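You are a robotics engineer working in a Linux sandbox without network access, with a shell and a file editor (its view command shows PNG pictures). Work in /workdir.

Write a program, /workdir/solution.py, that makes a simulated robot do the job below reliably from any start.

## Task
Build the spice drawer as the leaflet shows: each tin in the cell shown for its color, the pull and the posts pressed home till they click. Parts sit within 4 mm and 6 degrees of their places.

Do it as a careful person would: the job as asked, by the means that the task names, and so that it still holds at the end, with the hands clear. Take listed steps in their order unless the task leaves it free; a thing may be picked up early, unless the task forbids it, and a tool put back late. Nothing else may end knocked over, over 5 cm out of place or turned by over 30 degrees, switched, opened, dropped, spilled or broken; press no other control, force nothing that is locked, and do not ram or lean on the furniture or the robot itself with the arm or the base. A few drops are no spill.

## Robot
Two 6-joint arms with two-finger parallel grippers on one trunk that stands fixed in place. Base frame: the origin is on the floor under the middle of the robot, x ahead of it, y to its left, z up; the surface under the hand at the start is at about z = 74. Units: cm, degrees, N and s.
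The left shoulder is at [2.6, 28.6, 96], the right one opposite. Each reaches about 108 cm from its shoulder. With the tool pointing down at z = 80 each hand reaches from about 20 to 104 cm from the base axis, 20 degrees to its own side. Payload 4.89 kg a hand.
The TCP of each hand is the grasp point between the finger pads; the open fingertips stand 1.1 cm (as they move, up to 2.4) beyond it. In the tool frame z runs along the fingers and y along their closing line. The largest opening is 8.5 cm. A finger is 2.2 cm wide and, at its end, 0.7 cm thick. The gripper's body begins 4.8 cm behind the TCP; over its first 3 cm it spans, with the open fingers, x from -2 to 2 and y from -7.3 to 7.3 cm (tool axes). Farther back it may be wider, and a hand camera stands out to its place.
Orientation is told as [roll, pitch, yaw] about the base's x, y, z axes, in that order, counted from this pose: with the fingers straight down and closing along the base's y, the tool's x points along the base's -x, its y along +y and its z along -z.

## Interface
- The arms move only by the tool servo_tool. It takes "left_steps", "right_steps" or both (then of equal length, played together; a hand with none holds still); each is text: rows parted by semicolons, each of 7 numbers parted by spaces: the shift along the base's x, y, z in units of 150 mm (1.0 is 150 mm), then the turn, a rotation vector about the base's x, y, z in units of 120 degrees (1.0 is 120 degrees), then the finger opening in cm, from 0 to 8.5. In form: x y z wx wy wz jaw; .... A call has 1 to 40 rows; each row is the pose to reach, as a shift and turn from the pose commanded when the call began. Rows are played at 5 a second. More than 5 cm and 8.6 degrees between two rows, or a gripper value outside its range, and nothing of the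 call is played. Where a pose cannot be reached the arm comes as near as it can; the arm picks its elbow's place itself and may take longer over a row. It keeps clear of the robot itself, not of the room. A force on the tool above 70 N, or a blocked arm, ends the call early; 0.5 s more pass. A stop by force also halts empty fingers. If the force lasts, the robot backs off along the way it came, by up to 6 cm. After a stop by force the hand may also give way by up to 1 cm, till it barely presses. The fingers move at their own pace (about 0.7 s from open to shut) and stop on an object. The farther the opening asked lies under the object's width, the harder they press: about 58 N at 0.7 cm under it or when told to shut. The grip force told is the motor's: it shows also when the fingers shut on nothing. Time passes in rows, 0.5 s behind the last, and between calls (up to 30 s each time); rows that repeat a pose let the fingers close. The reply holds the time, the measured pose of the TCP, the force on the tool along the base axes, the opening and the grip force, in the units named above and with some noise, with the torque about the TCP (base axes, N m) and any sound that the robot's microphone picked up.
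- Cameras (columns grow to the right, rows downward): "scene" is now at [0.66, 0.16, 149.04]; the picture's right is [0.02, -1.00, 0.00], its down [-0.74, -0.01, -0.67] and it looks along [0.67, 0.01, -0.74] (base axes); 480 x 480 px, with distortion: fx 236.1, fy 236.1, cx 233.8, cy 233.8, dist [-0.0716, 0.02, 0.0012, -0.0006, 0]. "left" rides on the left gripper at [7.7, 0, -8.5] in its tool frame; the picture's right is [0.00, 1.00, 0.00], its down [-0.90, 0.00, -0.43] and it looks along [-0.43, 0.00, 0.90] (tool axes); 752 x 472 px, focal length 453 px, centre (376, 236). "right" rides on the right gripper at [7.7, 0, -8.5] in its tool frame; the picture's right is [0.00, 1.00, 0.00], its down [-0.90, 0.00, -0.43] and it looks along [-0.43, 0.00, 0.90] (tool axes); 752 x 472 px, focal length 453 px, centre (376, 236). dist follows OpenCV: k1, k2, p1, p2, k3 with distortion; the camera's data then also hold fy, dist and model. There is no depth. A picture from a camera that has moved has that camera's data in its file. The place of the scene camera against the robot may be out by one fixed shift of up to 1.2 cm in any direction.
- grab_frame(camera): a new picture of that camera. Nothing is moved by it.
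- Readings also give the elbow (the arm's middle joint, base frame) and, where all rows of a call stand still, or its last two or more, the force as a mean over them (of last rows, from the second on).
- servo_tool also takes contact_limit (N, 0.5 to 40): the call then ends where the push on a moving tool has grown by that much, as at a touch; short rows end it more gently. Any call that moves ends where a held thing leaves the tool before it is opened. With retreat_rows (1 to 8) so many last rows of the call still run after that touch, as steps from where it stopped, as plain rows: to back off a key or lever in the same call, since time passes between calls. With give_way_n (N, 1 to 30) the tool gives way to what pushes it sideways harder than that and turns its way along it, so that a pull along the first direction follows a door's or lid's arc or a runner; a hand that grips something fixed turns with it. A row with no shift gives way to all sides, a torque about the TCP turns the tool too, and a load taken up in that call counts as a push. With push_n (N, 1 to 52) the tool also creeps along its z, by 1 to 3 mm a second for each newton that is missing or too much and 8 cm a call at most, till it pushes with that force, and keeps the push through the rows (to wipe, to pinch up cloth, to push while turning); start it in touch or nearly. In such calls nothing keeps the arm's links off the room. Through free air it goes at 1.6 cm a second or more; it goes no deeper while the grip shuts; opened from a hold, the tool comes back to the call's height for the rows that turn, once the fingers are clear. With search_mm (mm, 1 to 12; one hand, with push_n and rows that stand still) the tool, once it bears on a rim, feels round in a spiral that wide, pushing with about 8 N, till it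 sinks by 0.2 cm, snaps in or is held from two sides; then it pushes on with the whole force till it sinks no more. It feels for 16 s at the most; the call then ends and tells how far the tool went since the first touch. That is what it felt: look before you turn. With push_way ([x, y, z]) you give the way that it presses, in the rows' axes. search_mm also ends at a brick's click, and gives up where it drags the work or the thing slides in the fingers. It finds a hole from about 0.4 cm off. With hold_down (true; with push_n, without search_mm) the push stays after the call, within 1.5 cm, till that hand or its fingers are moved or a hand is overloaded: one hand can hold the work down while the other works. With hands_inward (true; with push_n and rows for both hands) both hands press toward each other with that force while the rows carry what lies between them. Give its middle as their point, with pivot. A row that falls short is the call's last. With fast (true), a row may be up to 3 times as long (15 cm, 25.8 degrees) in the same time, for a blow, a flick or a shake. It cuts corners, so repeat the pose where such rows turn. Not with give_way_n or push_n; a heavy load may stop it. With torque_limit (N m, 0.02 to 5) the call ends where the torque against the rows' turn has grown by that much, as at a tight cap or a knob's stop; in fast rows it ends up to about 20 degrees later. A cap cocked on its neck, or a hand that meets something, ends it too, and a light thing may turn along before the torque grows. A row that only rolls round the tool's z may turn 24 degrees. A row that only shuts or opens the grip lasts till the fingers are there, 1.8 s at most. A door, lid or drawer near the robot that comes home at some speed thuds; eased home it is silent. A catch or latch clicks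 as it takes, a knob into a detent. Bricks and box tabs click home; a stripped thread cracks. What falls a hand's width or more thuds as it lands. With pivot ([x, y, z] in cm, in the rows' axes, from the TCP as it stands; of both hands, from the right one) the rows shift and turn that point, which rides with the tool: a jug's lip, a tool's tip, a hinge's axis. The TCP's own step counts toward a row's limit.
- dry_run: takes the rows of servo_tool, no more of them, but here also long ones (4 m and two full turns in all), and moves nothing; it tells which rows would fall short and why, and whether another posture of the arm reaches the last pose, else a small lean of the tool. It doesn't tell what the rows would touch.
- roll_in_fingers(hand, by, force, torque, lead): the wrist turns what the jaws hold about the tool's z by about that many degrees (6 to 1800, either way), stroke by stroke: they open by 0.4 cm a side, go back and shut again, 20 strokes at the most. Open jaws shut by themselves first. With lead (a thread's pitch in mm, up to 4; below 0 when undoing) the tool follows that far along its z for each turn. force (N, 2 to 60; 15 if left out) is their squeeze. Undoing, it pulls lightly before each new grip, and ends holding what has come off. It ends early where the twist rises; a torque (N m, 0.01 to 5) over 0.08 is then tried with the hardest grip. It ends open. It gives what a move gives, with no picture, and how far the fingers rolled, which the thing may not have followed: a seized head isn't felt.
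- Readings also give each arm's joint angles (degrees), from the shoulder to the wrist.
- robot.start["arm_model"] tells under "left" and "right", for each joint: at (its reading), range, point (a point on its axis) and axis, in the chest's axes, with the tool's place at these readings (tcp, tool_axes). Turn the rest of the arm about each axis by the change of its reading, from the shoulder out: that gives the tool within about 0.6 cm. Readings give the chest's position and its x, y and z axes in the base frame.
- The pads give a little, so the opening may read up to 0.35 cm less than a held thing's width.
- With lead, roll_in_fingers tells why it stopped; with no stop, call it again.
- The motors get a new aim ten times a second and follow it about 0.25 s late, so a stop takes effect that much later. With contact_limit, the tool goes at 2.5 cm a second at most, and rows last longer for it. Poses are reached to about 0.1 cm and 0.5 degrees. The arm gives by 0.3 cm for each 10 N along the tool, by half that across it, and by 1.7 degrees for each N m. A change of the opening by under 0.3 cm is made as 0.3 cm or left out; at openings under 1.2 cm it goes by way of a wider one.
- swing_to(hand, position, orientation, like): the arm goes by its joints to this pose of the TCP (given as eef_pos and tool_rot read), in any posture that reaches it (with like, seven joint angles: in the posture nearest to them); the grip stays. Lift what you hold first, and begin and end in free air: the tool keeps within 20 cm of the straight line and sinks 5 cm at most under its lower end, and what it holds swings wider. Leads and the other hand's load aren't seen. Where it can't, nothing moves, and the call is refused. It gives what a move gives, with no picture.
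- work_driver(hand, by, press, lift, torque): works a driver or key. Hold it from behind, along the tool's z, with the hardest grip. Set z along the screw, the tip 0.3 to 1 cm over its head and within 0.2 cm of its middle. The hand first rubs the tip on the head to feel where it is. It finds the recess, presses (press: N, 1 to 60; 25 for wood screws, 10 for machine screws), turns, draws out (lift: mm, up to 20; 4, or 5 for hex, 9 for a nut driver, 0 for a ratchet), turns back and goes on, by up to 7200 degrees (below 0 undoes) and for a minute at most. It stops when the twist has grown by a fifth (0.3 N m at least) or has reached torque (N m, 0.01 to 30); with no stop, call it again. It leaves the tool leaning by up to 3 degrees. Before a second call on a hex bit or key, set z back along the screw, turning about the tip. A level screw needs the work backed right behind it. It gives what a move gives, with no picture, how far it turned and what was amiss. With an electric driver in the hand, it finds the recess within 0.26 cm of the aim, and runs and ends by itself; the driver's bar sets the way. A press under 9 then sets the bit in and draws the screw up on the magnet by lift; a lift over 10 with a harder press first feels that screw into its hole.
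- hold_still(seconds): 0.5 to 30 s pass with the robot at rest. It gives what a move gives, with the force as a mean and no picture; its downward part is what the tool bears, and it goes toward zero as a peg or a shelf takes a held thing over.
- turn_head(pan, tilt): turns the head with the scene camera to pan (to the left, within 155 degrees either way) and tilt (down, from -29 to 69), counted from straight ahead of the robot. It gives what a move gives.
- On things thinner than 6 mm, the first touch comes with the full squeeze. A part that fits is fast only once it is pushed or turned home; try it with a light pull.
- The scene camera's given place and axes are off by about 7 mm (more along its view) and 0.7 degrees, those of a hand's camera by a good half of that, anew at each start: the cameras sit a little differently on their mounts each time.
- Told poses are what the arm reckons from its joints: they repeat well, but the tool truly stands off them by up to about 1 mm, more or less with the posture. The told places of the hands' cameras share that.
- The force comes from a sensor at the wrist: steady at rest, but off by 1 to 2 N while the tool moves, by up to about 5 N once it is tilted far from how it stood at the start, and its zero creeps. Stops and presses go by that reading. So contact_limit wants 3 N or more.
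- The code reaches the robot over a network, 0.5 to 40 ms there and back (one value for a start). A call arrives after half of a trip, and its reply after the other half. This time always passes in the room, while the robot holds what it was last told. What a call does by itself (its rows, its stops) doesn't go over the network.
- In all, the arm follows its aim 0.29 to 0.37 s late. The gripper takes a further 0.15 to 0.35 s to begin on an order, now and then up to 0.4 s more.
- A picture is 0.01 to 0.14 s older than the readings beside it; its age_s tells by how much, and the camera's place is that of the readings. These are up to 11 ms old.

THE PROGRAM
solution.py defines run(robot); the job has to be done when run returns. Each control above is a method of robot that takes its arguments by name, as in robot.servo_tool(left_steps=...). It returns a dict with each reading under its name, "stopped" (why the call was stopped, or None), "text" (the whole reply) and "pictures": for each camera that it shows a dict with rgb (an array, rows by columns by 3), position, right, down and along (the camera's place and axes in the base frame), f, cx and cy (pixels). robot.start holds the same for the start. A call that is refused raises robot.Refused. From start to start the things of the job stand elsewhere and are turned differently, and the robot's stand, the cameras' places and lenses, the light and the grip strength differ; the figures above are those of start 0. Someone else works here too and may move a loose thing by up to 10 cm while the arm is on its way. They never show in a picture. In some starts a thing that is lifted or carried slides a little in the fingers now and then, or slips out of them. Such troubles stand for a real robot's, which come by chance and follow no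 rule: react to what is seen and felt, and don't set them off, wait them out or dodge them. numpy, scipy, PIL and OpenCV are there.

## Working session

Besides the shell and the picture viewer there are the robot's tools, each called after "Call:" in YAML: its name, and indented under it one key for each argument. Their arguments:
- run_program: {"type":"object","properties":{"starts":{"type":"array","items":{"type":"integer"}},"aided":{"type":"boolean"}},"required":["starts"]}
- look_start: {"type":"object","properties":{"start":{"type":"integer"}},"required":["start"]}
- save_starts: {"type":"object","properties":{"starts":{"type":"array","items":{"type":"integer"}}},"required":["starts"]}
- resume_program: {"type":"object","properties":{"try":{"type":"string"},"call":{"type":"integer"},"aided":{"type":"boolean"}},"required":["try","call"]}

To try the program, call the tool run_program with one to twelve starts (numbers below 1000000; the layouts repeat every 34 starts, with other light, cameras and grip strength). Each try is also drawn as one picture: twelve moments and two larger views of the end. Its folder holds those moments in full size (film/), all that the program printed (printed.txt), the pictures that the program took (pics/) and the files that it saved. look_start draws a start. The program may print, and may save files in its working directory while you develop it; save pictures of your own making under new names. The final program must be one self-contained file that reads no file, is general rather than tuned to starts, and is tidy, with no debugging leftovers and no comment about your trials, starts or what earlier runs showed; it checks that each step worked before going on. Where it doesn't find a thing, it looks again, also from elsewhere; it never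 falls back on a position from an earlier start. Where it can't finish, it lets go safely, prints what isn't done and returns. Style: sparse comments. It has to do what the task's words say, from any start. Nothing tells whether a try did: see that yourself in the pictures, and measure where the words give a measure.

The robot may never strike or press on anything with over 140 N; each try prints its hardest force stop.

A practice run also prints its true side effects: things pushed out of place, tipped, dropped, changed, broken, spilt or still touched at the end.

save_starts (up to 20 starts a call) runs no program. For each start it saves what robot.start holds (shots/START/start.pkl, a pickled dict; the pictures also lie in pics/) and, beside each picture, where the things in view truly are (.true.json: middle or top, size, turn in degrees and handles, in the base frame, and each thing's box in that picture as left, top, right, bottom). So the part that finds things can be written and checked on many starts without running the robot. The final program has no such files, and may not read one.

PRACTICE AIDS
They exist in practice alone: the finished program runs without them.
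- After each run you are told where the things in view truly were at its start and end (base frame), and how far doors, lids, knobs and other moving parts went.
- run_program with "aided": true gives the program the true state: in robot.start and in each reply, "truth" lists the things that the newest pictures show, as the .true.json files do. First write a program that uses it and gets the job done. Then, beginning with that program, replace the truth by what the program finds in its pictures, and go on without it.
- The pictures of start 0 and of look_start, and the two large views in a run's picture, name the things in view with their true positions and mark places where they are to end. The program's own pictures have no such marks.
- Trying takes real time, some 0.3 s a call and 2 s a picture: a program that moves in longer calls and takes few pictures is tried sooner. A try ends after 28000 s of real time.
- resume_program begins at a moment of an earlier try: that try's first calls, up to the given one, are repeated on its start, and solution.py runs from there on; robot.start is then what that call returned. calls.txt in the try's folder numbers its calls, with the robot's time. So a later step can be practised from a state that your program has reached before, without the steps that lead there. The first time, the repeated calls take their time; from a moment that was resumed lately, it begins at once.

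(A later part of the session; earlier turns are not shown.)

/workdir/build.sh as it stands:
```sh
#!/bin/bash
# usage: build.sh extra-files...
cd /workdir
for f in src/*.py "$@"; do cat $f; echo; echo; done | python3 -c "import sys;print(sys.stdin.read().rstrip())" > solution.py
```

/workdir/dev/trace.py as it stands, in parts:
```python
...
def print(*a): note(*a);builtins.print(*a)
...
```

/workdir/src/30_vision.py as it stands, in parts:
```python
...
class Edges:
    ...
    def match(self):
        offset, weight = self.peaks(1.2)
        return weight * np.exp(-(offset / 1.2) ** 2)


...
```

```bash
cd /workdir; cat src/70_job.py; cat dev/trace.py dev/lg.sh dev/drop.py
```

```text
# ---------------------------------------------------------------- the job

HOVER = 8.0
REST_PLAY = (4.3, 20.0)
SWEEPS = [(0, 0.3), (0.15, 0.3), (-0.3, 0.3), (0.45, 0.4), (-0.6, 0.4)]


class Move:
    """One way to fit a part: the arm, the tool's pose in the part's frame, and the part's pose in the box's frame."""

    def __init__(self, cost, arm, part, grip, seat, jaw, drop):
        self.cost, self.arm, self.part, self.grip, self.seat, self.jaw, self.drop = cost, arm, part, grip, seat, jaw, drop
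        self.shape, self.how = part.shape, HANDLING[part.shape]

    @property
    def holding(self):
        return self.arm.jaw == 0 and abs(self.arm.width - self.how.width + 0.1) < 0.35


class Draw:
    """One way to slide a part across its length, by two fingers behind one side; with skew it turns by so much."""

    def __init__(self, part, side, skew, distance):
        self.part, self.skew, self.distance = part, skew, distance
        self.jaw = WIDE if part.shape in RESTS else 3.0
        self.lever = (self.jaw / 2 + 0.5) * np.sign(skew)
        self.edge = pose(yaw=side) @ pose((-0.5 * self.lever, part.shape.high[1], 0))
        self.start = part.pose @ self.edge

    def change(self, distance):
        return self.start @ pose(yaw=self.skew) @ pose((0, -distance, 0)) @ inv(self.start)

    def stops(self, hook):
        frame = self.part.pose @ self.edge @ pose(yaw=self.skew)
        return [frame @ shifted(hook, (self.lever, y, z))
                for y, z in ((0.6, HOVER), (0.6, 2), (0.6, 0), (-self.distance, 0))]


class Job(Bench):
    def __init__(self, robot):
        super().__init__(robot)
        self.drawn = dict.fromkeys(STOCK, np.eye(4))

    # ---- choosing a grip

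    @staticmethod
    def judge(planner, T, how, gaps, drops, hover):
        """Cost, wrist yaw, opening and drop for the fingers round a part at this pose, or None if they don't fit."""
        if not planner.arm.posture(T) or not planner.free(raised(T, hover), how.width + 2 * gaps[0], 0.1):
            return None
        for drop, (k, side) in itertools.product(drops, enumerate(gaps)):
            jaw = how.width + 2 * side
            rooms = np.array([planner.room(raised(T, drop + up), jaw) for up in (0, hover / 2)]).min(0)
            if rooms[0] >= 0 and rooms[1] >= 0.1:
                spare, yaw, _ = planner.arm.posture(raised(T, hover))
                return 2 * drop + k + 3 * max(0, 0.6 - rooms[1]) + 0.5 * max(0, 5 - spare), yaw, jaw, drop
        return None

    def moves(self, shape, seat, parts):
        """Ways for either arm to take one of the parts and put it in the seat, the best first."""
        how, found = HANDLING[shape], []
        for arm, part in itertools.product(self.arms, parts):
            planner, puts = self.planner(arm, [part], alone=True), {}
            for cost, grip in how.grips(not shape.period):
                cost += 0.6 * (arm is not self.busy)
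                if len(found) > 8 and cost > min(m.cost for m in found) + 1:
                    break
                take = self.judge(planner, part.pose @ grip, how, how.gaps, (0,), HOVER)
                for turn in how.turns if take else ():
                    goal = self.box.pose @ seat @ pose(yaw=turn) @ grip
                    key = tuple(np.round(goal.ravel(), 2) + 0)
                    if key not in puts:
                        puts[key] = self.judge(planner, goal, how, (0.35,), how.drops, how.entry + 4)
                    if puts[key]:
                        total = cost + take[0] + puts[key][0] + abs(take[1] - puts[key][1]) / 90
                        found.append(Move(total, arm, part, grip, seat @ pose(yaw=turn), take[2], puts[key][3]))
        return sorted(found, key=lambda m: m.cost)

    def carrier(self, move, alone=False):
        load = apply(inv(move.grip), move.shape.outline((50, 0, 0))[:, 0])
        return self.planner(move.arm, [move.part], load[::len(load) // 60 + 1], alone)

    def choose(self, shape, seat):
        moves = self.moves(shape, seat, self.stock(shape))
        if (not moves or moves[0].cost > 8.5) and self.draw_near(shape, seat, moves[0].cost if moves else np.inf):
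            moves = self.moves(shape, seat, self.stock(shape))
        for move in moves[:4] + moves[4::len(moves) // 12 + 1]:
            start = raised(move.part.pose @ move.grip, move.how.lift + 1.5)
            goal = raised(self.box.pose @ move.seat @ move.grip, move.how.entry + 2.5)
            if self.carrier(move, alone=True).route(start, goal, move.how.width, 60):
                note("chose", shape.name, move.arm.name, round(move.cost, 1), "grip", move.grip[:3, 3], angles(move.grip @ DOWN), "put", angles(goal @ DOWN), round(move.jaw, 1), move.drop)  #dev
                return move
        raise Trouble("no arm can bring the %s to its place" % shape.name)

    # ---- drawing a far part nearer

    def move_stock(self, shape, change):
        for thing in self.things:
            if thing.shape is shape:
                thing.home = change @ thing.home
                thing.pose = thing.home if thing.seat is None else thing.pose

    def draws(self, shape, seat):
        """The cost of fitting a part after each way to draw it along, with that way."""
        group = [t for t in self.things if t.shape is shape]
        empty = [t for t in self.stock(POST_RACK) if not self.stock(POST)]
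        full = Solids(self.placed(*group, *empty) + [t.rest for t in self.things if t not in group and t.seat is None])
        light = Solids([(t.pose, t.shape.solids) for t in empty] + [t.rest for t in self.things if t not in group])
        solids = [(t.home, s) for t in group for s in RESTS.get(shape, []) + shape.solids * (t.seat is None)]
        footprint = np.concatenate([apply(T, [s[:3] + s[3:6] * (u, v, -1) for u in np.linspace(-1, 1, 9) for v in (-1, 1)])
                                    for T, s in solids]) + (0, 0, 0.5)
        distances, skews = (np.arange(1.2, 5.5, 0.6), (0, 15, -15)) if shape in RESTS else (np.arange(2.0, 21, 2), (0, 10, -10, 32, -32))
        middle = shifted(group[0].home, (group[-1].home - group[0].home)[:3, 3] / 2)
        before = [(t.pose, t.home) for t in group]
        for part, side, skew in itertools.product(self.stock(shape), (0, 180), skews):
            tight = 1.5
            for distance in distances:
                draw = Draw(part, side, skew, distance)
                points = apply(draw.change(distance), footprint)
                astray = np.greater(gap(draw.change(distance) @ middle, inv(self.drawn[shape]) @ middle), REST_PLAY).any()
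                if full.distance(points).min() < 0.1 or (astray if shape in RESTS else light.distance(points).min() < 0.5):
                    break
                self.move_stock(shape, draw.change(distance))
                moves = self.moves(shape, seat, [part])
                for thing, was in zip(group, before):
                    thing.pose, thing.home = was
                if moves:
                    yield moves[0].cost + 0.1 * distance + tight + bool(skew) + (light.distance(points).min() < 0), draw
                    tight /= 2

    def draw_near(self, shape, seat, cost):
        """Hooks a part that is hard to reach and slides it, with its rest, to where it is easier; tells whether it did."""
        if not shape.period or any(t.pose is not t.home for t in self.stock(shape)):
            return False
        for new_cost, draw in sorted(self.draws(shape, seat), key=lambda d: d[0]):
            for hook, arm in itertools.product(hooks(draw.jaw), self.nearest_arms(draw.part.pose[:3, 3])):
                planner, stops = self.planner(arm, [draw.part], alone=True), draw.stops(hook)
                if new_cost < cost - 1.5 and all(min(planner.room(T, draw.jaw)) > -0.25 for T in stops):
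                    note("draw", shape.name, arm.name, draw.distance, round(cost, 1), round(new_cost, 1), angles(stops[0] @ DOWN), draw.skew)  #dev
                    self.use(arm)
                    if self.go(arm, stops[:1], self.planner(arm), draw.jaw):
                        self.pull_along(arm, draw, hook)
                        return True
        return False

    def pull_along(self, arm, draw, hook):
        self.sight(draw.part, arm.look())
        _, above, behind, end = draw.stops(hook)
        way = (end - behind)[:3, 3] / gap(end, behind)[0]
        arm.move(above, step=1.5, rest=1)
        if arm.move(behind, step=0.4, contact_limit=5):
            arm.move(end, step=0.4, contact_limit=10)
            slid = max(0, draw.distance - gap(arm.now, end)[0])
            self.move_stock(draw.part.shape, draw.change(slid))
            self.drawn[draw.part.shape] = draw.change(slid) @ self.drawn[draw.part.shape]
            arm.move(shifted(arm.now, -0.7 * way), step=0.5)
        arm.move(raised(arm.now, 6), step=1.2)

    # ---- taking a part

    def take(self, move):
        arm, part, how = move.arm, move.part, move.how
        self.use(arm)
        planner = self.planner(arm)
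        hovers = (raised(part.pose @ move.grip, HOVER + more) for more in (4, 2, 0))
        if not self.go(arm, (T for T in hovers if planner.free(T, WIDE, 0.3)), planner):
            if not self.go(arm, [raised(part.pose @ move.grip, HOVER)], planner, move.jaw):
                raise Trouble("no way to the " + part.shape.name)
        self.sight(part, arm.look())
        goal = part.pose @ move.grip
        if np.any(np.less(self.planner(arm, [part]).room(goal, move.jaw), (-0.5, -0.25))):
            raise Trouble("no room for the fingers at the " + part.shape.name)
        arm.move(raised(goal, how.depth + 1.5), move.jaw, step=1.5, rest=1)
        if not arm.play(arm.line(arm.now, goal, 0.5) + [goal], contact_limit=5):
            raise Missing("the fingers met something at the " + part.shape.name)
        arm.grip(0)
        if not move.holding:
            raise Missing("the fingers missed the " + part.shape.name)
        move.grip = inv(part.pose) @ arm.now
        self.in_hand(move, arm.look())  #dev
        arm.move(raised(arm.now, (how.lift if part.pose is part.home else how.entry) + 1.5), step=0.8)
        self.check_hold(move)

    @staticmethod
    def check_hold(move):
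        if not move.holding:
            raise Missing("the %s slipped out of the fingers" % move.shape.name)

    def in_hand(self, move, view):
        """The pose of the held part."""
        shape = move.shape
        guess, turn = view.hand @ inv(move.grip), bool(shape.period)
        fit = Fit(shape, guess, [view], (0.1, 0.25, 0, 0, 0, 0.6 * turn), spread=(0.01 if turn else 0.1, 0.1, 0.01, 0, 0, 0.2 * turn))
        loose = Fit(shape, guess, [view], (1.5, 0.25, 1.5, 0, 8, 0.5 * turn))  #dev
        note("in hand", view.number, "q %.2f n %d" % (fit.quality, fit.seen), untwist(inv(guess) @ fit.pose)[[0, 1, 5]], "loose %.2f" % loose.quality, untwist(inv(guess) @ loose.pose)[[0, 2, 4]])  #dev
        return fit.pose

    def carry(self, move, goals):
        planner = self.carrier(move)
        there = self.go(move.arm, goals, planner, move.how.width, holding=True)
        self.check_hold(move)
        if not there:
            raise Trouble("no way on with the " + move.shape.name)

    def let_go(self, move):
        arm = move.arm
        arm.grip(move.how.width + 0.7)
        arm.move(raised(arm.now, move.how.depth + 1), step=1)
        arm.move(raised(arm.now, 5), WIDE, step=1.2, rest=1)

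    def put_back(self, move):
        """Stands the held part where it came from."""
        arm, part, lift = move.arm, move.part, move.how.lift
        self.carry(move, [raised(part.home @ move.grip, lift + 2)])
        view = arm.look()
        goal = part.home @ inv(self.in_hand(move, view)) @ view.hand
        arm.move(raised(goal, lift + 0.5), step=0.5, contact_limit=5)
        if part.shape in RESTS or part.shape is POST:
            self.ease_in(arm, goal, lift, part.home)
        arm.lower(goal[2, 3] - 0.3, 5)
        part.pose = part.home
        self.let_go(move)

    # ---- putting it in

    def find_box(self, move):
        """Carries the part to where the camera sees much of the box, and finds the box from there."""
        arm, planner = move.arm, self.carrier(move)
        above = raised(self.box.pose @ move.seat @ move.grip, move.how.entry + 2.5)
        inward = np.r_[self.box.pose[:2, 3] - above[:2, 3], 0]
        inward *= min(0.7, 8 / max(np.linalg.norm(inward), 1))
        up = np.array([0, 0, max(2, CARRY_Z - planner.lowest(above, move.how.width))])
        peeks = (shifted(above, a * inward + b * up) for a, b in ((1, 1), (0.5, 1), (0, 1), (1, 0.5), (0, 0.5), (0, 0)))
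        self.carry(move, (T for T in peeks if planner.free(T, move.how.width, 0.3)))
        view = arm.look()
        held = [(self.in_hand(move, view), move.shape.solids)]
        for wide in (False, True):
            for T in find(BOX, 1, [view], self.box.pose, (13, 13), []) if wide else [self.box.pose]:
                self.set_box(turned_like(T, self.box.pose))
                fit = Fit(BOX, self.box.pose, [view], (1, 1, 0.15, 0, 0, 2), self.placed(self.box, move.part) + held, (1, 1, 0.04, 0, 0, 2))
                note("box", "q %.2f n %d" % (fit.quality, fit.seen), untwist(inv(self.box.pose) @ fit.pose)[[0, 1, 2, 5]], fit.doubt[[0, 1, 2, 5]])  #dev
                if fit.quality > 0.5 and fit.seen > 25:
                    return self.set_box(fit.pose)
        raise Trouble("the box is not where it was")

    def aim(self, move):
        """Looks at the drawer and the held part from close by; gives the tool's pose with the part in its seat."""
        view = move.arm.look()
        held = self.in_hand(move, view)
        base = self.seated(FRONT)[0] if move.shape is PULL else self.box
        around = self.placed(base, move.part) + [(held, move.shape.solids)]
        fit = Fit(base.shape, base.pose, [view], (0.3, 0.3, 0.1, 0, 0, 0.5), around, (0.06, 0.06, 0.02, 0, 0, 0.12))
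        note("base", "q %.2f n %d" % (fit.quality, fit.seen), untwist(inv(base.pose) @ fit.pose)[[0, 1, 2, 5]], fit.doubt[[0, 1, 2, 5]])  #dev
        if fit.quality > 0.5 and fit.seen > 25:
            self.set_box(fit.pose @ inv(base.pose) @ self.box.pose)
        return self.box.pose @ move.seat @ inv(held) @ view.hand

    @staticmethod
    def ease_in(arm, goal, entry, frame):
        """Lowers a part through its entry by feel: it follows chamfers and sweeps over a rim that it lands on."""
        axes, enough = frame[:3, :3], min(0.6, entry / 2)
        free, load, sweeps = arm.nudge(np.zeros(3)), np.zeros(6), 0
        for _ in range(30):
            force, depth = load[:3] @ axes, goal[2, 3] + entry - arm.now[2, 3]
            note("  depth %.2f" % depth, "at", (arm.now[:3, 3] - goal[:3, 3]) @ axes[:, :2], "F", force, "M", load[3:] @ axes)  #dev
            if force[2] < 1.5 and depth > enough:
                return True
            if force[2] < 1.5:
                shifts = [(0, 0, -0.2 if depth > -0.3 else -0.3)]
            elif np.hypot(*force[:2]) > max(1.0, 0.5 * force[2]):
                shifts = [(*(0.1 * force[:2] / np.hypot(*force[:2])), 0)]
            elif depth > enough:
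                return True
            elif sweeps < len(SWEEPS):
                along, across = SWEEPS[sweeps]
                side = np.r_[np.arange(0.1, across + 0.01, 0.1), across, np.arange(across - 0.1, -0.01, -0.1)]
                shifts = [(along, y, 0) for y in np.r_[0, side, -side]]
                sweeps += 1
                note("  sweep", along, across)  #dev
            else:
                return False
            load = arm.nudge(*(axes @ by for by in shifts)) - free
        return False

    def insert(self, move):
        """One try to get the held part into its place; gives how far above its seat it stands and the free force."""
        arm, how = move.arm, move.how
        self.find_box(move)
        aside = self.box.pose[:3, 0] * (-0.4 if move.shape is FRONT else 0)
        goal = shifted(self.box.pose @ move.seat @ move.grip, aside)
        self.carry(move, [raised(goal, how.entry + 2.5)])
        arm.move(raised(goal, how.entry + (1.3 if move.shape is FRONT else 0.8)), step=0.5, rest=2, contact_limit=6)
        goal = self.aim(move)
        if move.shape is FRONT:
            arm.move(raised(shifted(goal, aside), how.entry + 0.4), step=0.5, rest=1)
        arm.settle(raised(goal, how.entry + 0.4))
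        free = arm.force
        if self.ease_in(arm, goal, how.entry, self.box.pose @ move.seat):
            arm.lower(goal[2, 3] + move.drop - 0.15, 10)
        self.check_hold(move)
        left = arm.now[2, 3] - goal[2, 3]
        note("  left", round(left, 2))  #dev
        return left, free

    def put(self, move):
        arm, part, how = move.arm, move.part, move.how
        clicks = arm.clicks
        for _ in range(3):
            left, free = self.insert(move)
            if left < move.drop + max(0.4, how.entry / 4):
                break
            arm.move(raised(arm.now, how.entry + 2.5 - left), step=0.8, rest=1)
        else:
            raise Trouble("the %s would not go in" % part.shape.name)
        if how.click and arm.clicks == clicks:
            arm.press(48, free, left + 0.4)
        part.seat = move.seat
        self.set_box(self.box.pose)
        self.let_go(move)
        view = arm.look()
        fit = Fit(part.shape, part.pose, [view], (0.4, 0.3, 1.0, 0, 2, 1 * bool(part.shape.period)), self.placed(part))
        note("seated", view.number, "q %.2f n %d" % (fit.quality, fit.seen), untwist(inv(part.pose) @ fit.pose))  #dev
        if arm.clicks == clicks if how.click else abs(left) > 0.2 or fit.quality < 0.3:
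            self.press_home(part, arm)

    def press_home(self, part, arm):
        """Presses on the part's top with a fingertip, and so feels whether it is home."""
        how, planner = HANDLING[part.shape], self.planner(arm, [part])
        spots = (part.pose @ T for T in presses())
        spots = sorted((T for T in spots if planner.free(T, 0, 0.1) and planner.free(raised(T, 6), WIDE, 0.3)),
                       key=lambda T: 4 * gap(T, tool(T[:3, 3], angles(T @ DOWN)[0]))[1] + gap(T, arm.now)[1])
        if not self.go(arm, (raised(T, 6) for T in spots), self.planner(arm), 0):
            raise Trouble("the %s can't be pressed home" % part.shape.name)
        top, clicks, free = arm.now[2, 3] - 6, arm.clicks, arm.nudge(np.zeros(3))
        arm.lower(top - 0.6, 5, step=0.4)
        left = arm.press(50 if how.click else 15, free[:3], arm.now[2, 3] - top + 0.5) - top
        note("  pressed home", round(left, 2), arm.clicks - clicks)  #dev
        arm.move(raised(arm.now, 6), step=1.2)
        if abs(left) > 0.3 and arm.clicks == clicks:
            part.pose, part.seat = raised(part.pose, max(left, 0)), None
            raise (Trouble if left > 0 else Missing)("the %s is not home" % part.shape.name)

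    # ---- the steps

    def steps(self):
        front = pose((-15.48, 0, 6.0), -90)
        yield from ((LONG, pose((0, y, 0))) for y in ROWS)
        yield from ((SHORT, pose((x, 0, 0), 90)) for x in COLUMNS)
        yield FRONT, front
        yield PULL, front @ pose((0, -0.69, -0.05))
        yield from ((TINS[colour], pose((*self.plan[colour], 2.4))) for colour in TINS)
        yield from ((POST, pose((x, y, 4.8))) for x, y in HOLES)
        yield from ((RAIL, pose((0, y, 4.6))) for y in (-10.4, 10.4))

    def free_hand(self, move):
        """After a trouble, leaves the hand empty and above the things."""
        arm = move.arm
        if move.holding:
            self.put_back(move)
        elif self.planner(arm).lowest(arm.now, arm.width) < CARRY_Z - 4:
            arm.grip(max(arm.width, move.jaw))
            arm.move(raised(arm.now, 6), step=1.2)

    def fit(self, shape, seat):
        for tries_left in (3, 2, 1, 0):
            move = None
            try:
                move = self.choose(shape, seat)
                self.take(move)
                return self.put(move)
            except Trouble as trouble:
                note("TROUBLE", trouble)  #dev
                if move:
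                    self.free_hand(move)
                if not tries_left:
                    raise
                if isinstance(trouble, Missing) or move is None:
                    self.look_again(shape)

    def build(self):
        self.look_round()
        for shape, seat in self.steps():
            note("=====", shape.name)  #dev
            self.fit(shape, seat)


def run(robot):
    job = Job(robot)
    try:
        job.build()
        print("The spice drawer is built.")
    except Trouble as trouble:
        left = [shape.name for shape, count in STOCK.items() for _ in range(count - len(job.seated(shape)))]
        print("Stopped: %s. Not fitted: %s." % (trouble, ", ".join(left)))
    for arm in job.arms:
        job.park(arm)
import builtins,time,traceback,pickle
np.set_printoptions(precision=2, suppress=True, linewidth=250)
_log=open('log.txt','w');_n=[0];_views=[];_m={}
def note(*a): builtins.print(*a,file=_log,flush=True)
def print(*a): note(*a);builtins.print(*a)
def note_view(v):
    v.number='#%d'%(_n[0]+1);_n[0]+=1;_views.append((_n[0],v.camera.name,v.camera.error.copy(),v.fingers,v.tone));_m[v.camera.name]=(v.camera.bias_turn,v.camera.bias_shift);pickle.dump(_m,open('mounts.pkl','wb'));pickle.dump(_views,open('views.pkl','wb'))
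def trace(arm, T, options):
    _n[0]+=1
    extra = [l for l in arm.text.split('\n') if not l.startswith(('t:', 'left_', 'right_', 'chest', 'head', 'left joints', 'right joints'))]
    t=[l for l in arm.text.split('\n') if l.startswith('t:')]
    note('    ~%d'%_n[0],t[0] if t else '', arm.name[0], arm.now[:3, 3], angles(arm.now @ DOWN).round(1), 'e',np.round(gap(arm.now,T),2), 'F', arm.force, 'M', arm.torque, 'w', arm.width, options or '', ' | '.join(extra).replace("the force on the tool changed by as much as was asked; the commanded pose now lies on the row's line, as far along as the tool got",'touch'))
#!/bin/bash
# lg.sh run start [from-pattern]
sed -n "/${3:-=====}/,\$p" /workdir/runs/$1_start$2/log.txt | grep -v '^    ~' | sed -E 's/ +/ /g; s/\[ /[/g; s/ \]/]/g' | cut -c1-${W:-170}
def run(robot):
    job = Job(robot)
    job.look_round()
    rng = np.random.default_rng(int(abs(job.box.pose[0, 3]) * 1000))
    seen = {}
    spots = []
    for shape, seat in job.steps():
        seen[shape] = seen.get(shape, 0) + 1
        if seen[shape] > (2 if shape is POST else 1) or shape in (TINS["green"], TINS["red"], FRONT):
            continue
        try:
            moves = job.moves(shape, seat, job.stock(shape))
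            if not moves: continue
            move = moves[0]
            job.take(move)
        except Trouble as t:
            note("TROUBLE", t); job.free_hand(move); continue
        arm = move.arm
        path = job.carrier(move).route(arm.now, raised(job.box.pose @ move.seat @ move.grip, move.how.entry + 7), move.how.width)
        if not path:
            path = [raised(arm.now, 3 * k) for k in (1, 2, 3)]
        path += [path[-1]] * 6
        n = int(rng.integers(1, 5))
        rows = arm.rows(path[:n], 0)[arm.name + "_steps"] + "; " + arm.rows(path[n:n + 4], move.how.width + 1.0)[arm.name + "_steps"]
        arm.read(robot.servo_tool(**{arm.name + "_steps": rows}))
        arm.jaw = move.how.width + 1
        note("DROP", shape.name, n, move.part.pose[:3, 3], arm.now[:3, 3], [l for l in arm.text.split("\n") if l.startswith(("heard", "stopped"))])
        arm.move(raised(arm.now, 3), WIDE, rest=3)
        job.things.remove(move.part)
        job.things.append(Thing(Shape("rest", 0, RESTS.get(shape, [block((0, 1), (0, 1), (-30, -29))]), [((0, 0, 0), (1, 0, 0))], None), move.part.home))
        spots.append((shape.name, path[max(0, n - 1)][:3, 3], move.part.home))
    job.views = []
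    job.survey()
    groups = {"survey": [v.number for v in job.views]}
    for k, (name, p, home) in enumerate(spots):
        p = np.r_[p[:2], 76]
        groups[k] = []
        for turn in (0, 120, 240):
            yaw = np.degrees(np.arctan2(p[1], p[0])) + turn
            v = job.view_of(job.nearest_arms(p)[0], p, 36, sight=apply(pose(yaw=yaw), (0.5, 0, -0.87)))
            if v: groups[k].append(v.number)
    pickle.dump((groups, spots, [(t.shape.name, t.pose, t.shape.solids, RESTS.get(t.shape, [])) for t in job.things], job.table), open("drops.pkl", "wb"))
    for arm in job.arms:
        job.park(arm)
```

```bash
cd /workdir; ./build.sh dev/trace.py; cp -r src tmp/src_017; ls runs | tail -20; grep -E 'TROUBLE|^draw|pressed home|left the tool|blocked|thud|Stopped' runs/017_start*/log.txt | cut -c1-260
```

```text
015_start32
016_start32
017_start1
017_start11
017_start14
017_start19
017_start21
017_start22
017_start23
017_start26
017_start29
017_start31
017_start33
017_start5
018_start0
018_start17
018_start2
018_start3
018_start4
018_start8
runs/017_start11/log.txt:draw pull left 18.0 inf 3.8 [-167.88   48.      0.  ] -10
runs/017_start11/log.txt:TROUBLE the pull is not where it was
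runs/017_start11/log.txt:draw pull left 18.0 inf 3.8 [-167.62   48.      0.  ] -10
runs/017_start11/log.txt:TROUBLE the pull is not where it was
runs/017_start11/log.txt:draw pull left 18.0 inf 3.8 [-167.69   48.      0.  ] -10
runs/017_start11/log.txt:TROUBLE the pull is not where it was
runs/017_start11/log.txt:draw pull left 18.0 inf 3.8 [-167.93   48.      0.  ] -10
runs/017_start11/log.txt:TROUBLE the pull is not where it was
runs/017_start11/log.txt:Stopped: the pull is not where it was. Not fitted: blue tin, yellow tin, green tin, red tin, post, post, post, post, rail, rail, pull.
runs/017_start19/log.txt:TROUBLE the front would not go in
runs/017_start21/log.txt:    ~96 t: 192.0 l [71.53 33.52 97.36] [-9.9 -0.1  0.1] e [29.52 77.29] F [0.1 0.1 0.1] M [0.   0.03 0.01] w 0.0  heard: thud | stopped in row 6 (left hand): the held thing left the tool; the commanded pose is now the measured one
runs/017_start21/log.txt:TROUBLE the short divider slipped out of the fingers
runs/017_start21/log.txt:  pressed home -0.22 0
runs/017_start22/log.txt:draw rail right 3.5999999999999996 inf 1.4 [93.9 30.   0. ] 0
runs/017_start23/log.txt:draw long divider left 3.5999999999999996 9.5 5.4 [173.63  30.    -0.  ] 0
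runs/017_start23/log.txt:TROUBLE the long divider would not go in
runs/017_start23/log.txt:TROUBLE the long divider would not go in
runs/017_start23/log.txt:TROUBLE the long divider would not go in
runs/017_start23/log.txt:TROUBLE the long divider would not go in
runs/017_start23/log.txt:Stopped: the long divider would not go in. Not fitted: front, blue tin, yellow tin, green tin, red tin, short divider, short divider, short divider, long divider, post, post, post, post, rail, rail, pull.
runs/017_start26/log.txt:draw long divider left 2.9999999999999996 inf 7.9 [-178.   40.   -0.] 0
runs/017_start29/log.txt:  pressed home 0.12 0
runs/017_start29/log.txt:draw pull left 8.0 inf 2.0 [ -1.74 -20.    -0.  ] 0
runs/017_start29/log.txt:TROUBLE the pull would not go in
runs/017_start31/log.txt:draw long divider left 4.199999999999999 12.3 6.3 [-167.54   40.      0.  ] 15
runs/017_start31/log.txt:TROUBLE the long divider is not where it was
runs/017_start33/log.txt:draw long divider left 3.5999999999999996 inf 7.9 [171.91  40.    -0.  ] -15
runs/017_start33/log.txt:TROUBLE the long divider is not where it was
runs/017_start33/log.txt:    ~394 t: 697.0 r [ 81.71 -12.27  93.07] [85.8  0.2 -0.1] e [3.15 0.37] F [0.6 0.4 0. ] M [-0.03  0.08 -0.01] w 0.0  heard: thud | stopped in row 9 (right hand): the held thing left the tool; the commanded pose is now the measured on
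runs/017_start33/log.txt:TROUBLE the post slipped out of the fingers
runs/017_start33/log.txt:TROUBLE the post is not where it was
runs/017_start33/log.txt:TROUBLE the post is not where it was
runs/017_start33/log.txt:TROUBLE the post is not where it was
runs/017_start33/log.txt:Stopped: the post is not where it was. Not fitted: post, post, post, post, rail, rail.
```

```bash
cd /workdir; cat dev/data.py dev/pics.py dev/t_hunt.py dev/fake.py dev/t_plan.py dev/quiet.py
```

```text
import json,glob,pickle,cv2,numpy as np,sys,os
sys.path.insert(0,'/workdir/dev')
from truth import truth
def pic(f):
    j=json.load(open(f[:-4]+'.json'));j['rgb']=cv2.imread(f)[...,::-1].copy();j['file']=f;return j
def files(d):
    fs=[f for f in sorted(glob.glob(d+'/pics/*.png')) if not os.path.basename(f).startswith('000')]
    L=json.load(open(d+'/log.json'));return list(zip(L['log'],fs)),np.array(L['table'])
sys.path.insert(0,'/workdir')
import types
def load():
    m=types.ModuleType('S');exec(compile(''.join(open(f).read()+'\n' for f in sorted(glob.glob('/workdir/src/*.py'))),'src','exec'),m.__dict__);return m
S=load()
np.set_printoptions(precision=3,suppress=True,linewidth=200)
def num(d): return int(d.rstrip('/').split('start')[-1])
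def views(d):
    st=pickle.load(open(f'/workdir/shots/{num(d)}/start.pkl','rb'));cams={h:S.Camera(st,h) for h in ('left','right')}
    fs,table=files(d);out=[]
    for t,f in fs:
        v=S.View(pic(f),cams['left' if 'left' in f else 'right'],8.5);v.tag=t;v.file=f;v.tone=S.table_tone(v,table);out.append(v)
    return out,cams,table
def true_things(n):
    out=[];names={'salt':'blue','curry':'yellow','basil':'green','paprika':'red'};posts=[]
    for t in truth(n):
        c=np.array(t['centre']);w=t['yaw'];k=t['name']
        mk=lambda sh,dw=0:S.pose((*c[:2],74+sh.top),w+dw)
        if 'box' in k: out.append((S.BOX,mk(S.BOX)@S.pose((.5,0,0))))
        elif 'long' in k: out.append((S.LONG,mk(S.LONG)))
        elif 'short' in k: out.append((S.SHORT,mk(S.SHORT)))
        elif 'front' in k: out.append((S.FRONT,mk(S.FRONT,-90)))
        elif 'pull' in k: out.append((S.PULL,mk(S.PULL,-90)))
        elif 'tin' in k: sh=S.TINS[names[k.split()[0]]];out.append((sh,mk(sh)))
        elif 'gallery' in k: out.append((S.RAIL,mk(S.RAIL)))
        elif 'post' in k: posts.append(mk(S.POST))
    P=max(posts,key=lambda T:T[1,3])
    out+=[(S.POST,P@S.pose((4.2*i,0,0))) for i in range(4)]+[(S.POST_RACK,P@S.pose((6.3,0,-4.8)))]
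    return out
def overlay(v,items,around=(),sc=2,g=0.6):
    im=cv2.resize(pic(v.file)['rgb'][...,::-1],None,fx=sc,fy=sc,interpolation=cv2.INTER_CUBIC);im=(255*(im/255.)**g).astype(np.uint8)
    for sh,T in items:
        e=S.Edges(v,sh,T,[(U,s.solids) for s,U in items if U is not T]+list(around))
        for p,m in zip(e.pixels,e.match()):
            cv2.circle(im,tuple(np.round(((p+.5)*sc-.5)*16).astype(int)),16,(0,255,0) if m>.4 else (0,0,255),-1,cv2.LINE_AA,4)
    return np.ascontiguousarray(im[::-1,::-1])
def calviews(d):
    V,cams,table=views(d)
    for h,e in pickle.load(open(f'/workdir/tmp/cal{num(d)}.pkl','rb')).items(): cams[h].error=e
    return V,cams,table
import copy
def runviews(d):
    st=pickle.load(open(f'/workdir/shots/{num(d)%34}/start.pkl','rb')) if not os.path.exists(d+'/mounts.pkl') else None
    fs=[f for f in sorted(glob.glob(d+'/pics/*.png')) if not os.path.basename(f).startswith('000') and 'scene' not in f]
    out={}
    for rec,f in zip(pickle.load(open(d+'/views.pkl','rb')),fs):
        n,name,err,fingers=rec[:4]
        if st: cam=S.Camera(st,name)
        else: cam=S.Camera.__new__(S.Camera);cam.name=name;cam.bias_turn,cam.bias_shift=pickle.load(open(d+'/mounts.pkl','rb'))[name];cam.tone=rec[4]
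        cam.error=err;v=S.View(pic(f),cam,8.5);v.fingers=fingers;v.file=f;v.number='#%d'%n;out[n]=v
    return out
from data import *
d='/workdir/runs/'+sys.argv[1];V=runviews(d);ns=list(map(int,sys.argv[3:]));cols=int(sys.argv[2])
ims=[]
for n in ns:
    k=min(x for x in V if x>=n);im=pic(V[k].file)['rgb'][::-1,::-1,::-1].astype(float)
    im=(255*np.clip(im/np.quantile(im,.995),0,1)**0.65).astype(np.uint8).copy();cv2.putText(im,str(k),(5,20),0,.7,(0,255,255),2);ims.append(im)
while len(ims)%cols: ims.append(ims[0]*0)
cv2.imwrite('/workdir/tmp/v.png',np.vstack([np.hstack(ims[i:i+cols]) for i in range(0,len(ims),cols)]))
from data import *
import time
names={s.name:s for s in [S.BOX,S.POST_RACK,*S.STOCK]}
rows=[]
want=sys.argv[1].split(',');starts=list(map(int,sys.argv[2:])) or (0,2,3,4,8,17)
for n in starts:
    d='/workdir/runs/018_start%d'%n;V=runviews(d);groups,spots,things,table=pickle.load(open(d+'/drops.pkl','rb'))
    around=[(T,s) for _,T,s,r in things]+[(T,r) for _,T,s,r in things if r]
    around.append((pickle.load(open(d+'/bench.pkl','rb'))[1]@S.pose(pitch=30),[S.block((-0.7,6),(-22,22),(0,30.5))]))
    sv=[V[int(x[1:])] for x in groups['survey']]
    for v in sv: v.tone=S.table_tone(v,table)
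    ims=[]
    for k,(name,p,home) in enumerate(spots):
        if not any(w in name for w in want) or (name=='post' and spots[k-1][0]=='post'): continue
        sh=names[name];t0=time.time()
        views=sv+[V[int(x[1:])] for x in groups[k]]
        F=S.find_fallen(sh,views,S.pose((*p[:2],74),S.angles(table)[0]),(20,20) if 'long' not in name else (26,26),around)
        q,T=F
        print(n,name,'%.0fs'%(time.time()-t0),'mid',S.apply(T,(sh.low+sh.high)/2).round(1),'z',T[:3,2].round(2),'%.2f'%q,flush=True)
        P=S.apply(T,S.core_and_shell(sh)[0])
        for v in sorted(views,key=lambda v:S.gap(v.eye,T)[0]-40*v.shows(P,around).mean())[:2]:
            im=overlay(v,[(sh,T)],around,sc=2);px=v.project(P).mean(0);h=int(np.clip(np.ptp(v.project(P),axis=0).max()*1.3,110,420))
            c=((v.size-px)*2);im=cv2.getRectSubPix(im,(2*h,2*h),tuple(map(float,c)));im=cv2.resize(im,(300,300),interpolation=cv2.INTER_AREA)
            cv2.putText(im,'%d %s'%(n,name),(5,15),0,.5,(0,255,255),1);ims.append(im)
    rows+=ims
while len(rows)%6: rows.append(rows[0]*0)
cv2.imwrite('../tmp/%s.png'%os.environ.get('O','v'),np.vstack([np.hstack(rows[i:i+6]) for i in range(0,len(rows),6)]))
import sys,pickle,numpy as np
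sys.path.insert(0,'/workdir');sys.path.insert(0,'/workdir/dev')
from truth import truth
import solution as S
from scipy.spatial.transform import Rotation
class Fake:
    def __init__(s,n):
        s.start=pickle.load(open(f'/workdir/shots/{n}/start.pkl','rb'));s.start['truth']=truth(n);s.r=dict(s.start);s.t=0
    def servo_tool(s,**k):
        for h in ('left','right'):
            if h+'_steps' in k:
                rows=[np.array(r.split(),float) for r in k[h+'_steps'].split(';')];v=rows[-1];s.t+=.2*len(rows)+.5
                ro,pi,ya=s.r[h+'_tool_rot'];T=S.tool(s.r[h+'_eef_pos'],ya,pi,ro)
                T[:3,3]+=v[:3]*15;T[:3,:3]=Rotation.from_rotvec(v[3:6]*120,degrees=True).as_matrix()@T[:3,:3]
                s.r[h+'_eef_pos']=T[:3,3];s.r[h+'_tool_rot']=S.angles(T@S.DOWN)[::-1];s.r['text']='t: %.1f'%s.t
        return s.r
    def grab_frame(s,camera): return s.start
if __name__=='__main__':
    import os;os.chdir('/workdir/tmp')
    for n in map(int,sys.argv[1:]): print('=====',n);S.run(Fake(n))
from data import *
import time
S.note=lambda *a:None
class R: pass
def job(n):
    r=R();r.start=pickle.load(open(f'/workdir/shots/{n}/start.pkl','rb'));J=S.Job(r)
    J.table_doubt=0;J.plan={'red': (-9.9, 0.0), 'green': (-3.3, 6.6), 'blue': (9.9, 0.0), 'yellow': (3.3, -6.6)}
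    fs=[f for f in sorted(glob.glob('/workdir/runs/*/bench.pkl')) if num(os.path.dirname(f))%34==n]
    if fs:
        J.table,J.leaflet,th=pickle.load(open(fs[-1],'rb'));names={s.name:s for s in [*S.STOCK,S.BOX,S.POST_RACK]}
        J.things=[S.Thing(names[k],T) for k,T in th]
    else:
        yaw=round(S.angles(J.table)[0]/15)*15;J.table=S.pose(J.table[:3,3],yaw)@S.pose((1.7,1.5,0))
        J.things=[S.Thing(s,T) for s,T in true_things(n)]
        far=max(S.apply(S.inv(J.table),S.apply(t.pose,[(13,0,0),(-13,0,0)]))[:,0].max() for t in J.things if t.shape is S.LONG)
        J.leaflet=J.table@S.pose((max(10,far+3),0,.5))
    J.box=[t for t in J.things if t.shape is S.BOX][0];return J
def fake(J,out):
    def play(self,poses,jaw=None,**k): self.now=poses[-1];return True
    S.Arm.play=play;S.Arm.look=lambda s:None;J.sight=lambda *a:None
    S.note=lambda *a:out.append('[draw %s %.1f %s>%s]'%(a[2][0],a[3],a[4],a[5])) if a[0]=='draw' else None
if __name__=='__main__':
  for n in map(int,sys.argv[1:]):
    J=job(n);out=[];t=time.time();fake(J,out)
    for sh,seat in J.steps():
        if not J.stock(sh): out.append(sh.name[:2]+':?');continue
        try: m=J.choose(sh,seat)
        except S.Trouble: out.append(sh.name[:2]+':NONE');p=J.stock(sh)[0];p.seat=seat
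        else:
            m.part.seat=m.seat;J.use(m.arm);a=S.angles(m.grip@S.DOWN)
            if m.cost>3.5: out.append('%s%s%d'%(sh.name[0],m.arm.name[0].upper(),round(a[1]))+('/%d'%round(np.linalg.norm(m.grip[:2,3])) if sh is S.LONG else '')+('d%g'%m.drop if m.drop else '')+'(%.0f)'%m.cost)
        J.set_box(J.box.pose)
    print(n,' '.join(out),'%.0fs'%(time.time()-t),flush=True)
import builtins
_log=open('log.txt','w')
def print(*a,**k):
    builtins.print(*a,file=_log,flush=True)
```

```bash
cd /workdir; for d in runs/0*; do [ -f $d/log.txt ] && echo "$(basename $d) $(grep -c '^=====' $d/log.txt) $(grep -c 'left the tool' $d/log.txt)"; done | awk '$2>0{printf "%s:%s/%s  ", $1,$2,$3; n+=$2; s+=$3} END{print "\nparts",n,"slips",s}'; grep -B3 -h 'left the tool' runs/01[0-7]*/log.txt runs/00*/log.txt | cut -c1-220
```

```text
011_start17:1/0  011_start19:1/0  011_start32:1/0  011_start4:1/0  012_start17:1/0  012_start19:4/0  012_start32:1/0  012_start4:6/0  013_start17:8/0  013_start19:2/1  013_start32:16/0  013_start4:6/0  017_start1:17/0  017_start11:7/0  017_start14:17/0  017_start19:17/0  017_start21:17/1  017_start22:17/0  017_start23:2/0  017_start26:17/0  017_start29:17/0  017_start31:17/0  017_start33:12/1  017_start5:17/0  
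parts 222 slips 3
    ~66 t: 134.9 r [ 68.93 -57.03  79.83] [38.3  0.2  0. ] e [0.12 0.  ] F [-0.1  0.4  0.4] M [-0.11 -0.03  0.  ] w 0.61  
in hand #67 q 0.49 n 50 [-0.    0.06  0.31] loose 0.46 [ 0.05 -0.11 -2.82]
    ~68 t: 136.4 r [ 68.97 -57.03  82.9 ] [38.3  0.3  0. ] e [0.08 0.1 ] F [-0.4  0.  -2. ] M [-0.03 -0.06 -0.01] w 0.61  
    ~69 t: 137.9 r [ 65.19 -53.98  93.19] [39.8  0.2  0.2] e [14.09  4.59] F [ 0.3  0.5 -0.6] M [-0.1   0.05  0.  ] w 0.0  stopped in row 5 (right hand): the held thing left the tool; the commanded pose is now the measur
--
    ~93 t: 188.6 l [72.2  37.92 79.98] [ 1.8 -0.2 -0.1] e [0. 0.] F [ 0.3 -0.7  0.5] M [0.1  0.03 0.01] w 0.59  
in hand #94 q 0.83 n 25 [-0.   -0.02 -0.02] loose 0.84 [-0.03  0.09 -0.16]
    ~95 t: 190.3 l [72.19 37.92 83.35] [ 1.8 -0.2 -0.1] e [0.07 0.  ] F [ 1.  -0.4 -0.7] M [0.07 0.15 0.  ] w 0.59  
    ~96 t: 192.0 l [71.53 33.52 97.36] [-9.9 -0.1  0.1] e [29.52 77.29] F [0.1 0.1 0.1] M [0.   0.03 0.01] w 0.0  heard: thud | stopped in row 6 (left hand): the held thing left the tool; the commanded pose is now the me
--
    ~391 t: 693.1 r [ 92.83 -31.85  80.24] [86.8 -0.   0.1] e [0. 0.] F [0.2 0.1 0.6] M [0.   0.02 0.01] w 1.36  
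in hand #392 q 0.56 n 31 [-0.05 -0.07  0.  ] loose 0.58 [ 0.11 -0.17  0.95]
    ~393 t: 694.7 r [ 92.85 -31.86  82.97] [86.8 -0.   0.1] e [0.04 0.  ] F [ 0.2 -0.1 -0.3] M [ 0.02  0.04 -0.02] w 1.36  
    ~394 t: 697.0 r [ 81.71 -12.27  93.07] [85.8  0.2 -0.1] e [3.15 0.37] F [0.6 0.4 0. ] M [-0.03  0.08 -0.01] w 0.0  heard: thud | stopped in row 9 (right hand): the held thing left the tool; the commanded pose is now grep: runs/00*/log.txt: No such file or directory
```

```bash
cd /workdir; python3 - <<'E'
import glob,re,numpy as np,collections
D=collections.defaultdict(list)
for f in sorted(glob.glob('runs/017_*/log.txt')):
    sh=None
    for l in open(f):
        if l.startswith('====='): sh=l[6:].strip().split()[-1] if 'tin' in l else l[6:].strip()
        m=re.match(r'in hand #(\d+) q ([\d.]+) n (\d+) \[(.*?)\] loose ([\d.]+) \[(.*?)\]',l)
        if m: D[sh].append((f.split('/')[1],int(m[1]),float(m[2]),int(m[3]),float(m[5]),np.array(m[6].split(),float)))
for sh,R in D.items():
    dq=np.array([r[4]-r[2] for r in R]);print(sh,len(R),'n',np.quantile([r[3] for r in R],[.1,.5]).round(),'q',np.quantile([r[2] for r in R],[.05,.5]).round(2),'dq',np.quantile(dq,[.5,.9,.99]).round(2))
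    for r in R:
        if r[4]-r[2]>0.17 and (np.abs(r[5])>(0.25,0.25,1.5)).any(): print('    ',r[0][9:],r[1],r[2],r[3],r[4],r[5])
E
```

```text
long divider 101 n [31. 47.] q [0.42 0.57] dq [0.07 0.17 0.25]
     1 49 0.69 27 0.86 [ 0.21 -0.35 -1.71]
     19 46 0.57 49 0.76 [ 0.06 -0.05 -2.04]
     19 49 0.57 48 0.74 [ 0.05 -0.05 -2.56]
     23 84 0.41 56 0.59 [-1.25  0.32 -0.64]
     23 104 0.51 52 0.69 [-1.05  0.33 11.92]
     23 133 0.45 52 0.77 [-0.76 -0.08 11.52]
     23 151 0.46 50 0.67 [-1.26  1.11  4.46]
     23 154 0.46 51 0.66 [-1.27  1.24  4.79]
     23 157 0.44 51 0.69 [-1.27  1.27  5.15]
     23 186 0.5 51 0.68 [-1.07  1.14  8.67]
     31 82 0.58 35 0.75 [-0.03 -0.76  1.17]
     31 113 0.73 45 0.91 [-0.33  0.12 -2.37]
short divider 100 n [24. 25.] q [0.59 0.72] dq [0.07 0.16 0.22]
     19 126 0.39 30 0.56 [ 0.09 -0.32 -5.53]
     26 109 0.7 31 0.87 [0.2  0.36 0.3 ]
     26 112 0.58 31 0.8 [0.29 0.73 0.7 ]
     26 140 0.63 33 0.86 [-0.14  0.48 -0.19]
     26 158 0.72 30 0.9 [-0.21  0.75 -1.01]
     5 129 0.63 24 0.84 [-0.14  0.41 -0.29]
     5 132 0.61 24 0.81 [-0.14  0.4  -0.31]
     5 153 0.62 25 0.82 [-0.12  0.39 -0.39]
     5 156 0.63 25 0.82 [-0.13  0.41 -0.3 ]
front 43 n [21. 23.] q [0.27 0.62] dq [0.23 0.5  0.57]
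     11 170 0.4 21 0.91 [ 0.05 -0.26  0.35]
     19 177 0.48 26 0.87 [ 0.01 -0.68 -0.57]
     19 191 0.27 26 0.8 [0.13 1.64 1.63]
     19 194 0.22 26 0.77 [ 0.26  1.61 -0.86]
     19 207 0.29 26 0.87 [ 0.24  1.71 -0.39]
     19 210 0.24 26 0.74 [ 0.28  1.58 -0.46]
     19 222 0.32 26 0.81 [ 0.25  1.67 -0.07]
     21 196 0.48 23 0.94 [-0.04 -0.58 -0.34]
     21 199 0.44 23 0.88 [-0.05 -0.63 -0.27]
     26 182 0.66 23 0.88 [ 0.22  0.26 -0.23]
     33 205 0.48 27 0.87 [-0.1  -0.89  4.77]
     33 208 0.44 27 0.71 [-0.13 -0.68 -0.07]
     33 231 0.55 24 0.79 [-0.26  0.02 -1.51]
pull 42 n [38. 47.] q [0.31 0.5 ] dq [0.2  0.35 0.41]
     19 268 0.44 37 0.67 [-0.06 -0.31 -2.1 ]
     21 233 0.33 50 0.65 [ 0.21 -0.39  0.22]
     21 245 0.3 47 0.56 [ 0.14 -0.28  0.87]
     21 248 0.31 47 0.66 [ 0.21 -0.39  0.25]
     29 210 0.4 50 0.75 [-0.08 -0.35 -0.07]
     29 213 0.45 47 0.72 [-0.09 -0.3  -0.86]
     29 228 0.4 47 0.73 [-0.08 -0.35 -0.06]
     29 231 0.47 47 0.77 [-0.04 -0.3  -0.18]
     29 242 0.38 47 0.73 [-0.07 -0.34 -0.14]
     29 245 0.44 47 0.76 [-0.04 -0.3  -0.18]
     29 256 0.23 50 0.66 [-0.1  -0.76 -0.  ]
     29 270 0.39 50 0.71 [-0.11 -0.32 -0.74]
     29 273 0.44 47 0.77 [-0.03 -0.28 -0.47]
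     29 285 0.36 50 0.75 [-0.05 -0.32 -0.17]
     29 288 0.44 47 0.77 [-0.03 -0.27 -0.49]
     33 257 0.64 27 0.83 [ 0.02 -0.11 -3.32]
tin 120 n [44. 48.] q [0.38 0.63] dq [0.12 0.3  0.43]
     31 290 0.33 48 0.71 [-0.27  0.1   0.37]
     31 293 0.42 48 0.83 [-0.28  0.07  0.15]
     31 296 0.34 48 0.78 [-0.29  0.06  0.21]
     31 315 0.36 48 0.76 [-0.27  0.06 -0.04]
     31 318 0.37 48 0.81 [-0.26  0.08 -0.15]
     31 321 0.41 48 0.81 [-0.26  0.05 -0.11]
post 109 n [28. 31.] q [0.2 0.5] dq [0.03 0.12 0.51]
     31 365 0.16 30 0.62 [ 0.16  0.29 -0.03]
     31 368 0.2 30 0.71 [0.19 0.26 0.05]
     31 371 0.21 30 0.71 [0.19 0.26 0.15]
     31 426 0.21 20 0.86 [-0.32  0.07 -0.69]
rail 54 n [30. 32.] q [0.51 0.63] dq [0.11 0.24 0.32]
     1 461 0.53 38 0.71 [-0.08  1.18 -4.56]
     1 486 0.63 39 0.81 [0.14 0.47 0.55]
     19 514 0.51 30 0.8 [ 0.06 -0.31  3.79]
     22 444 0.55 31 0.76 [-0.14  0.36 -1.06]
     29 558 0.51 31 0.75 [-0.03 -0.22  3.02]
     31 493 0.51 23 0.87 [-0.09  0.27 -0.85]
     31 496 0.55 23 0.84 [-0.09  0.36 -0.9 ]
     31 499 0.65 23 0.89 [-0.11 -0.09  2.29]
     31 524 0.49 38 0.68 [-0.24  0.27  0.09]
```

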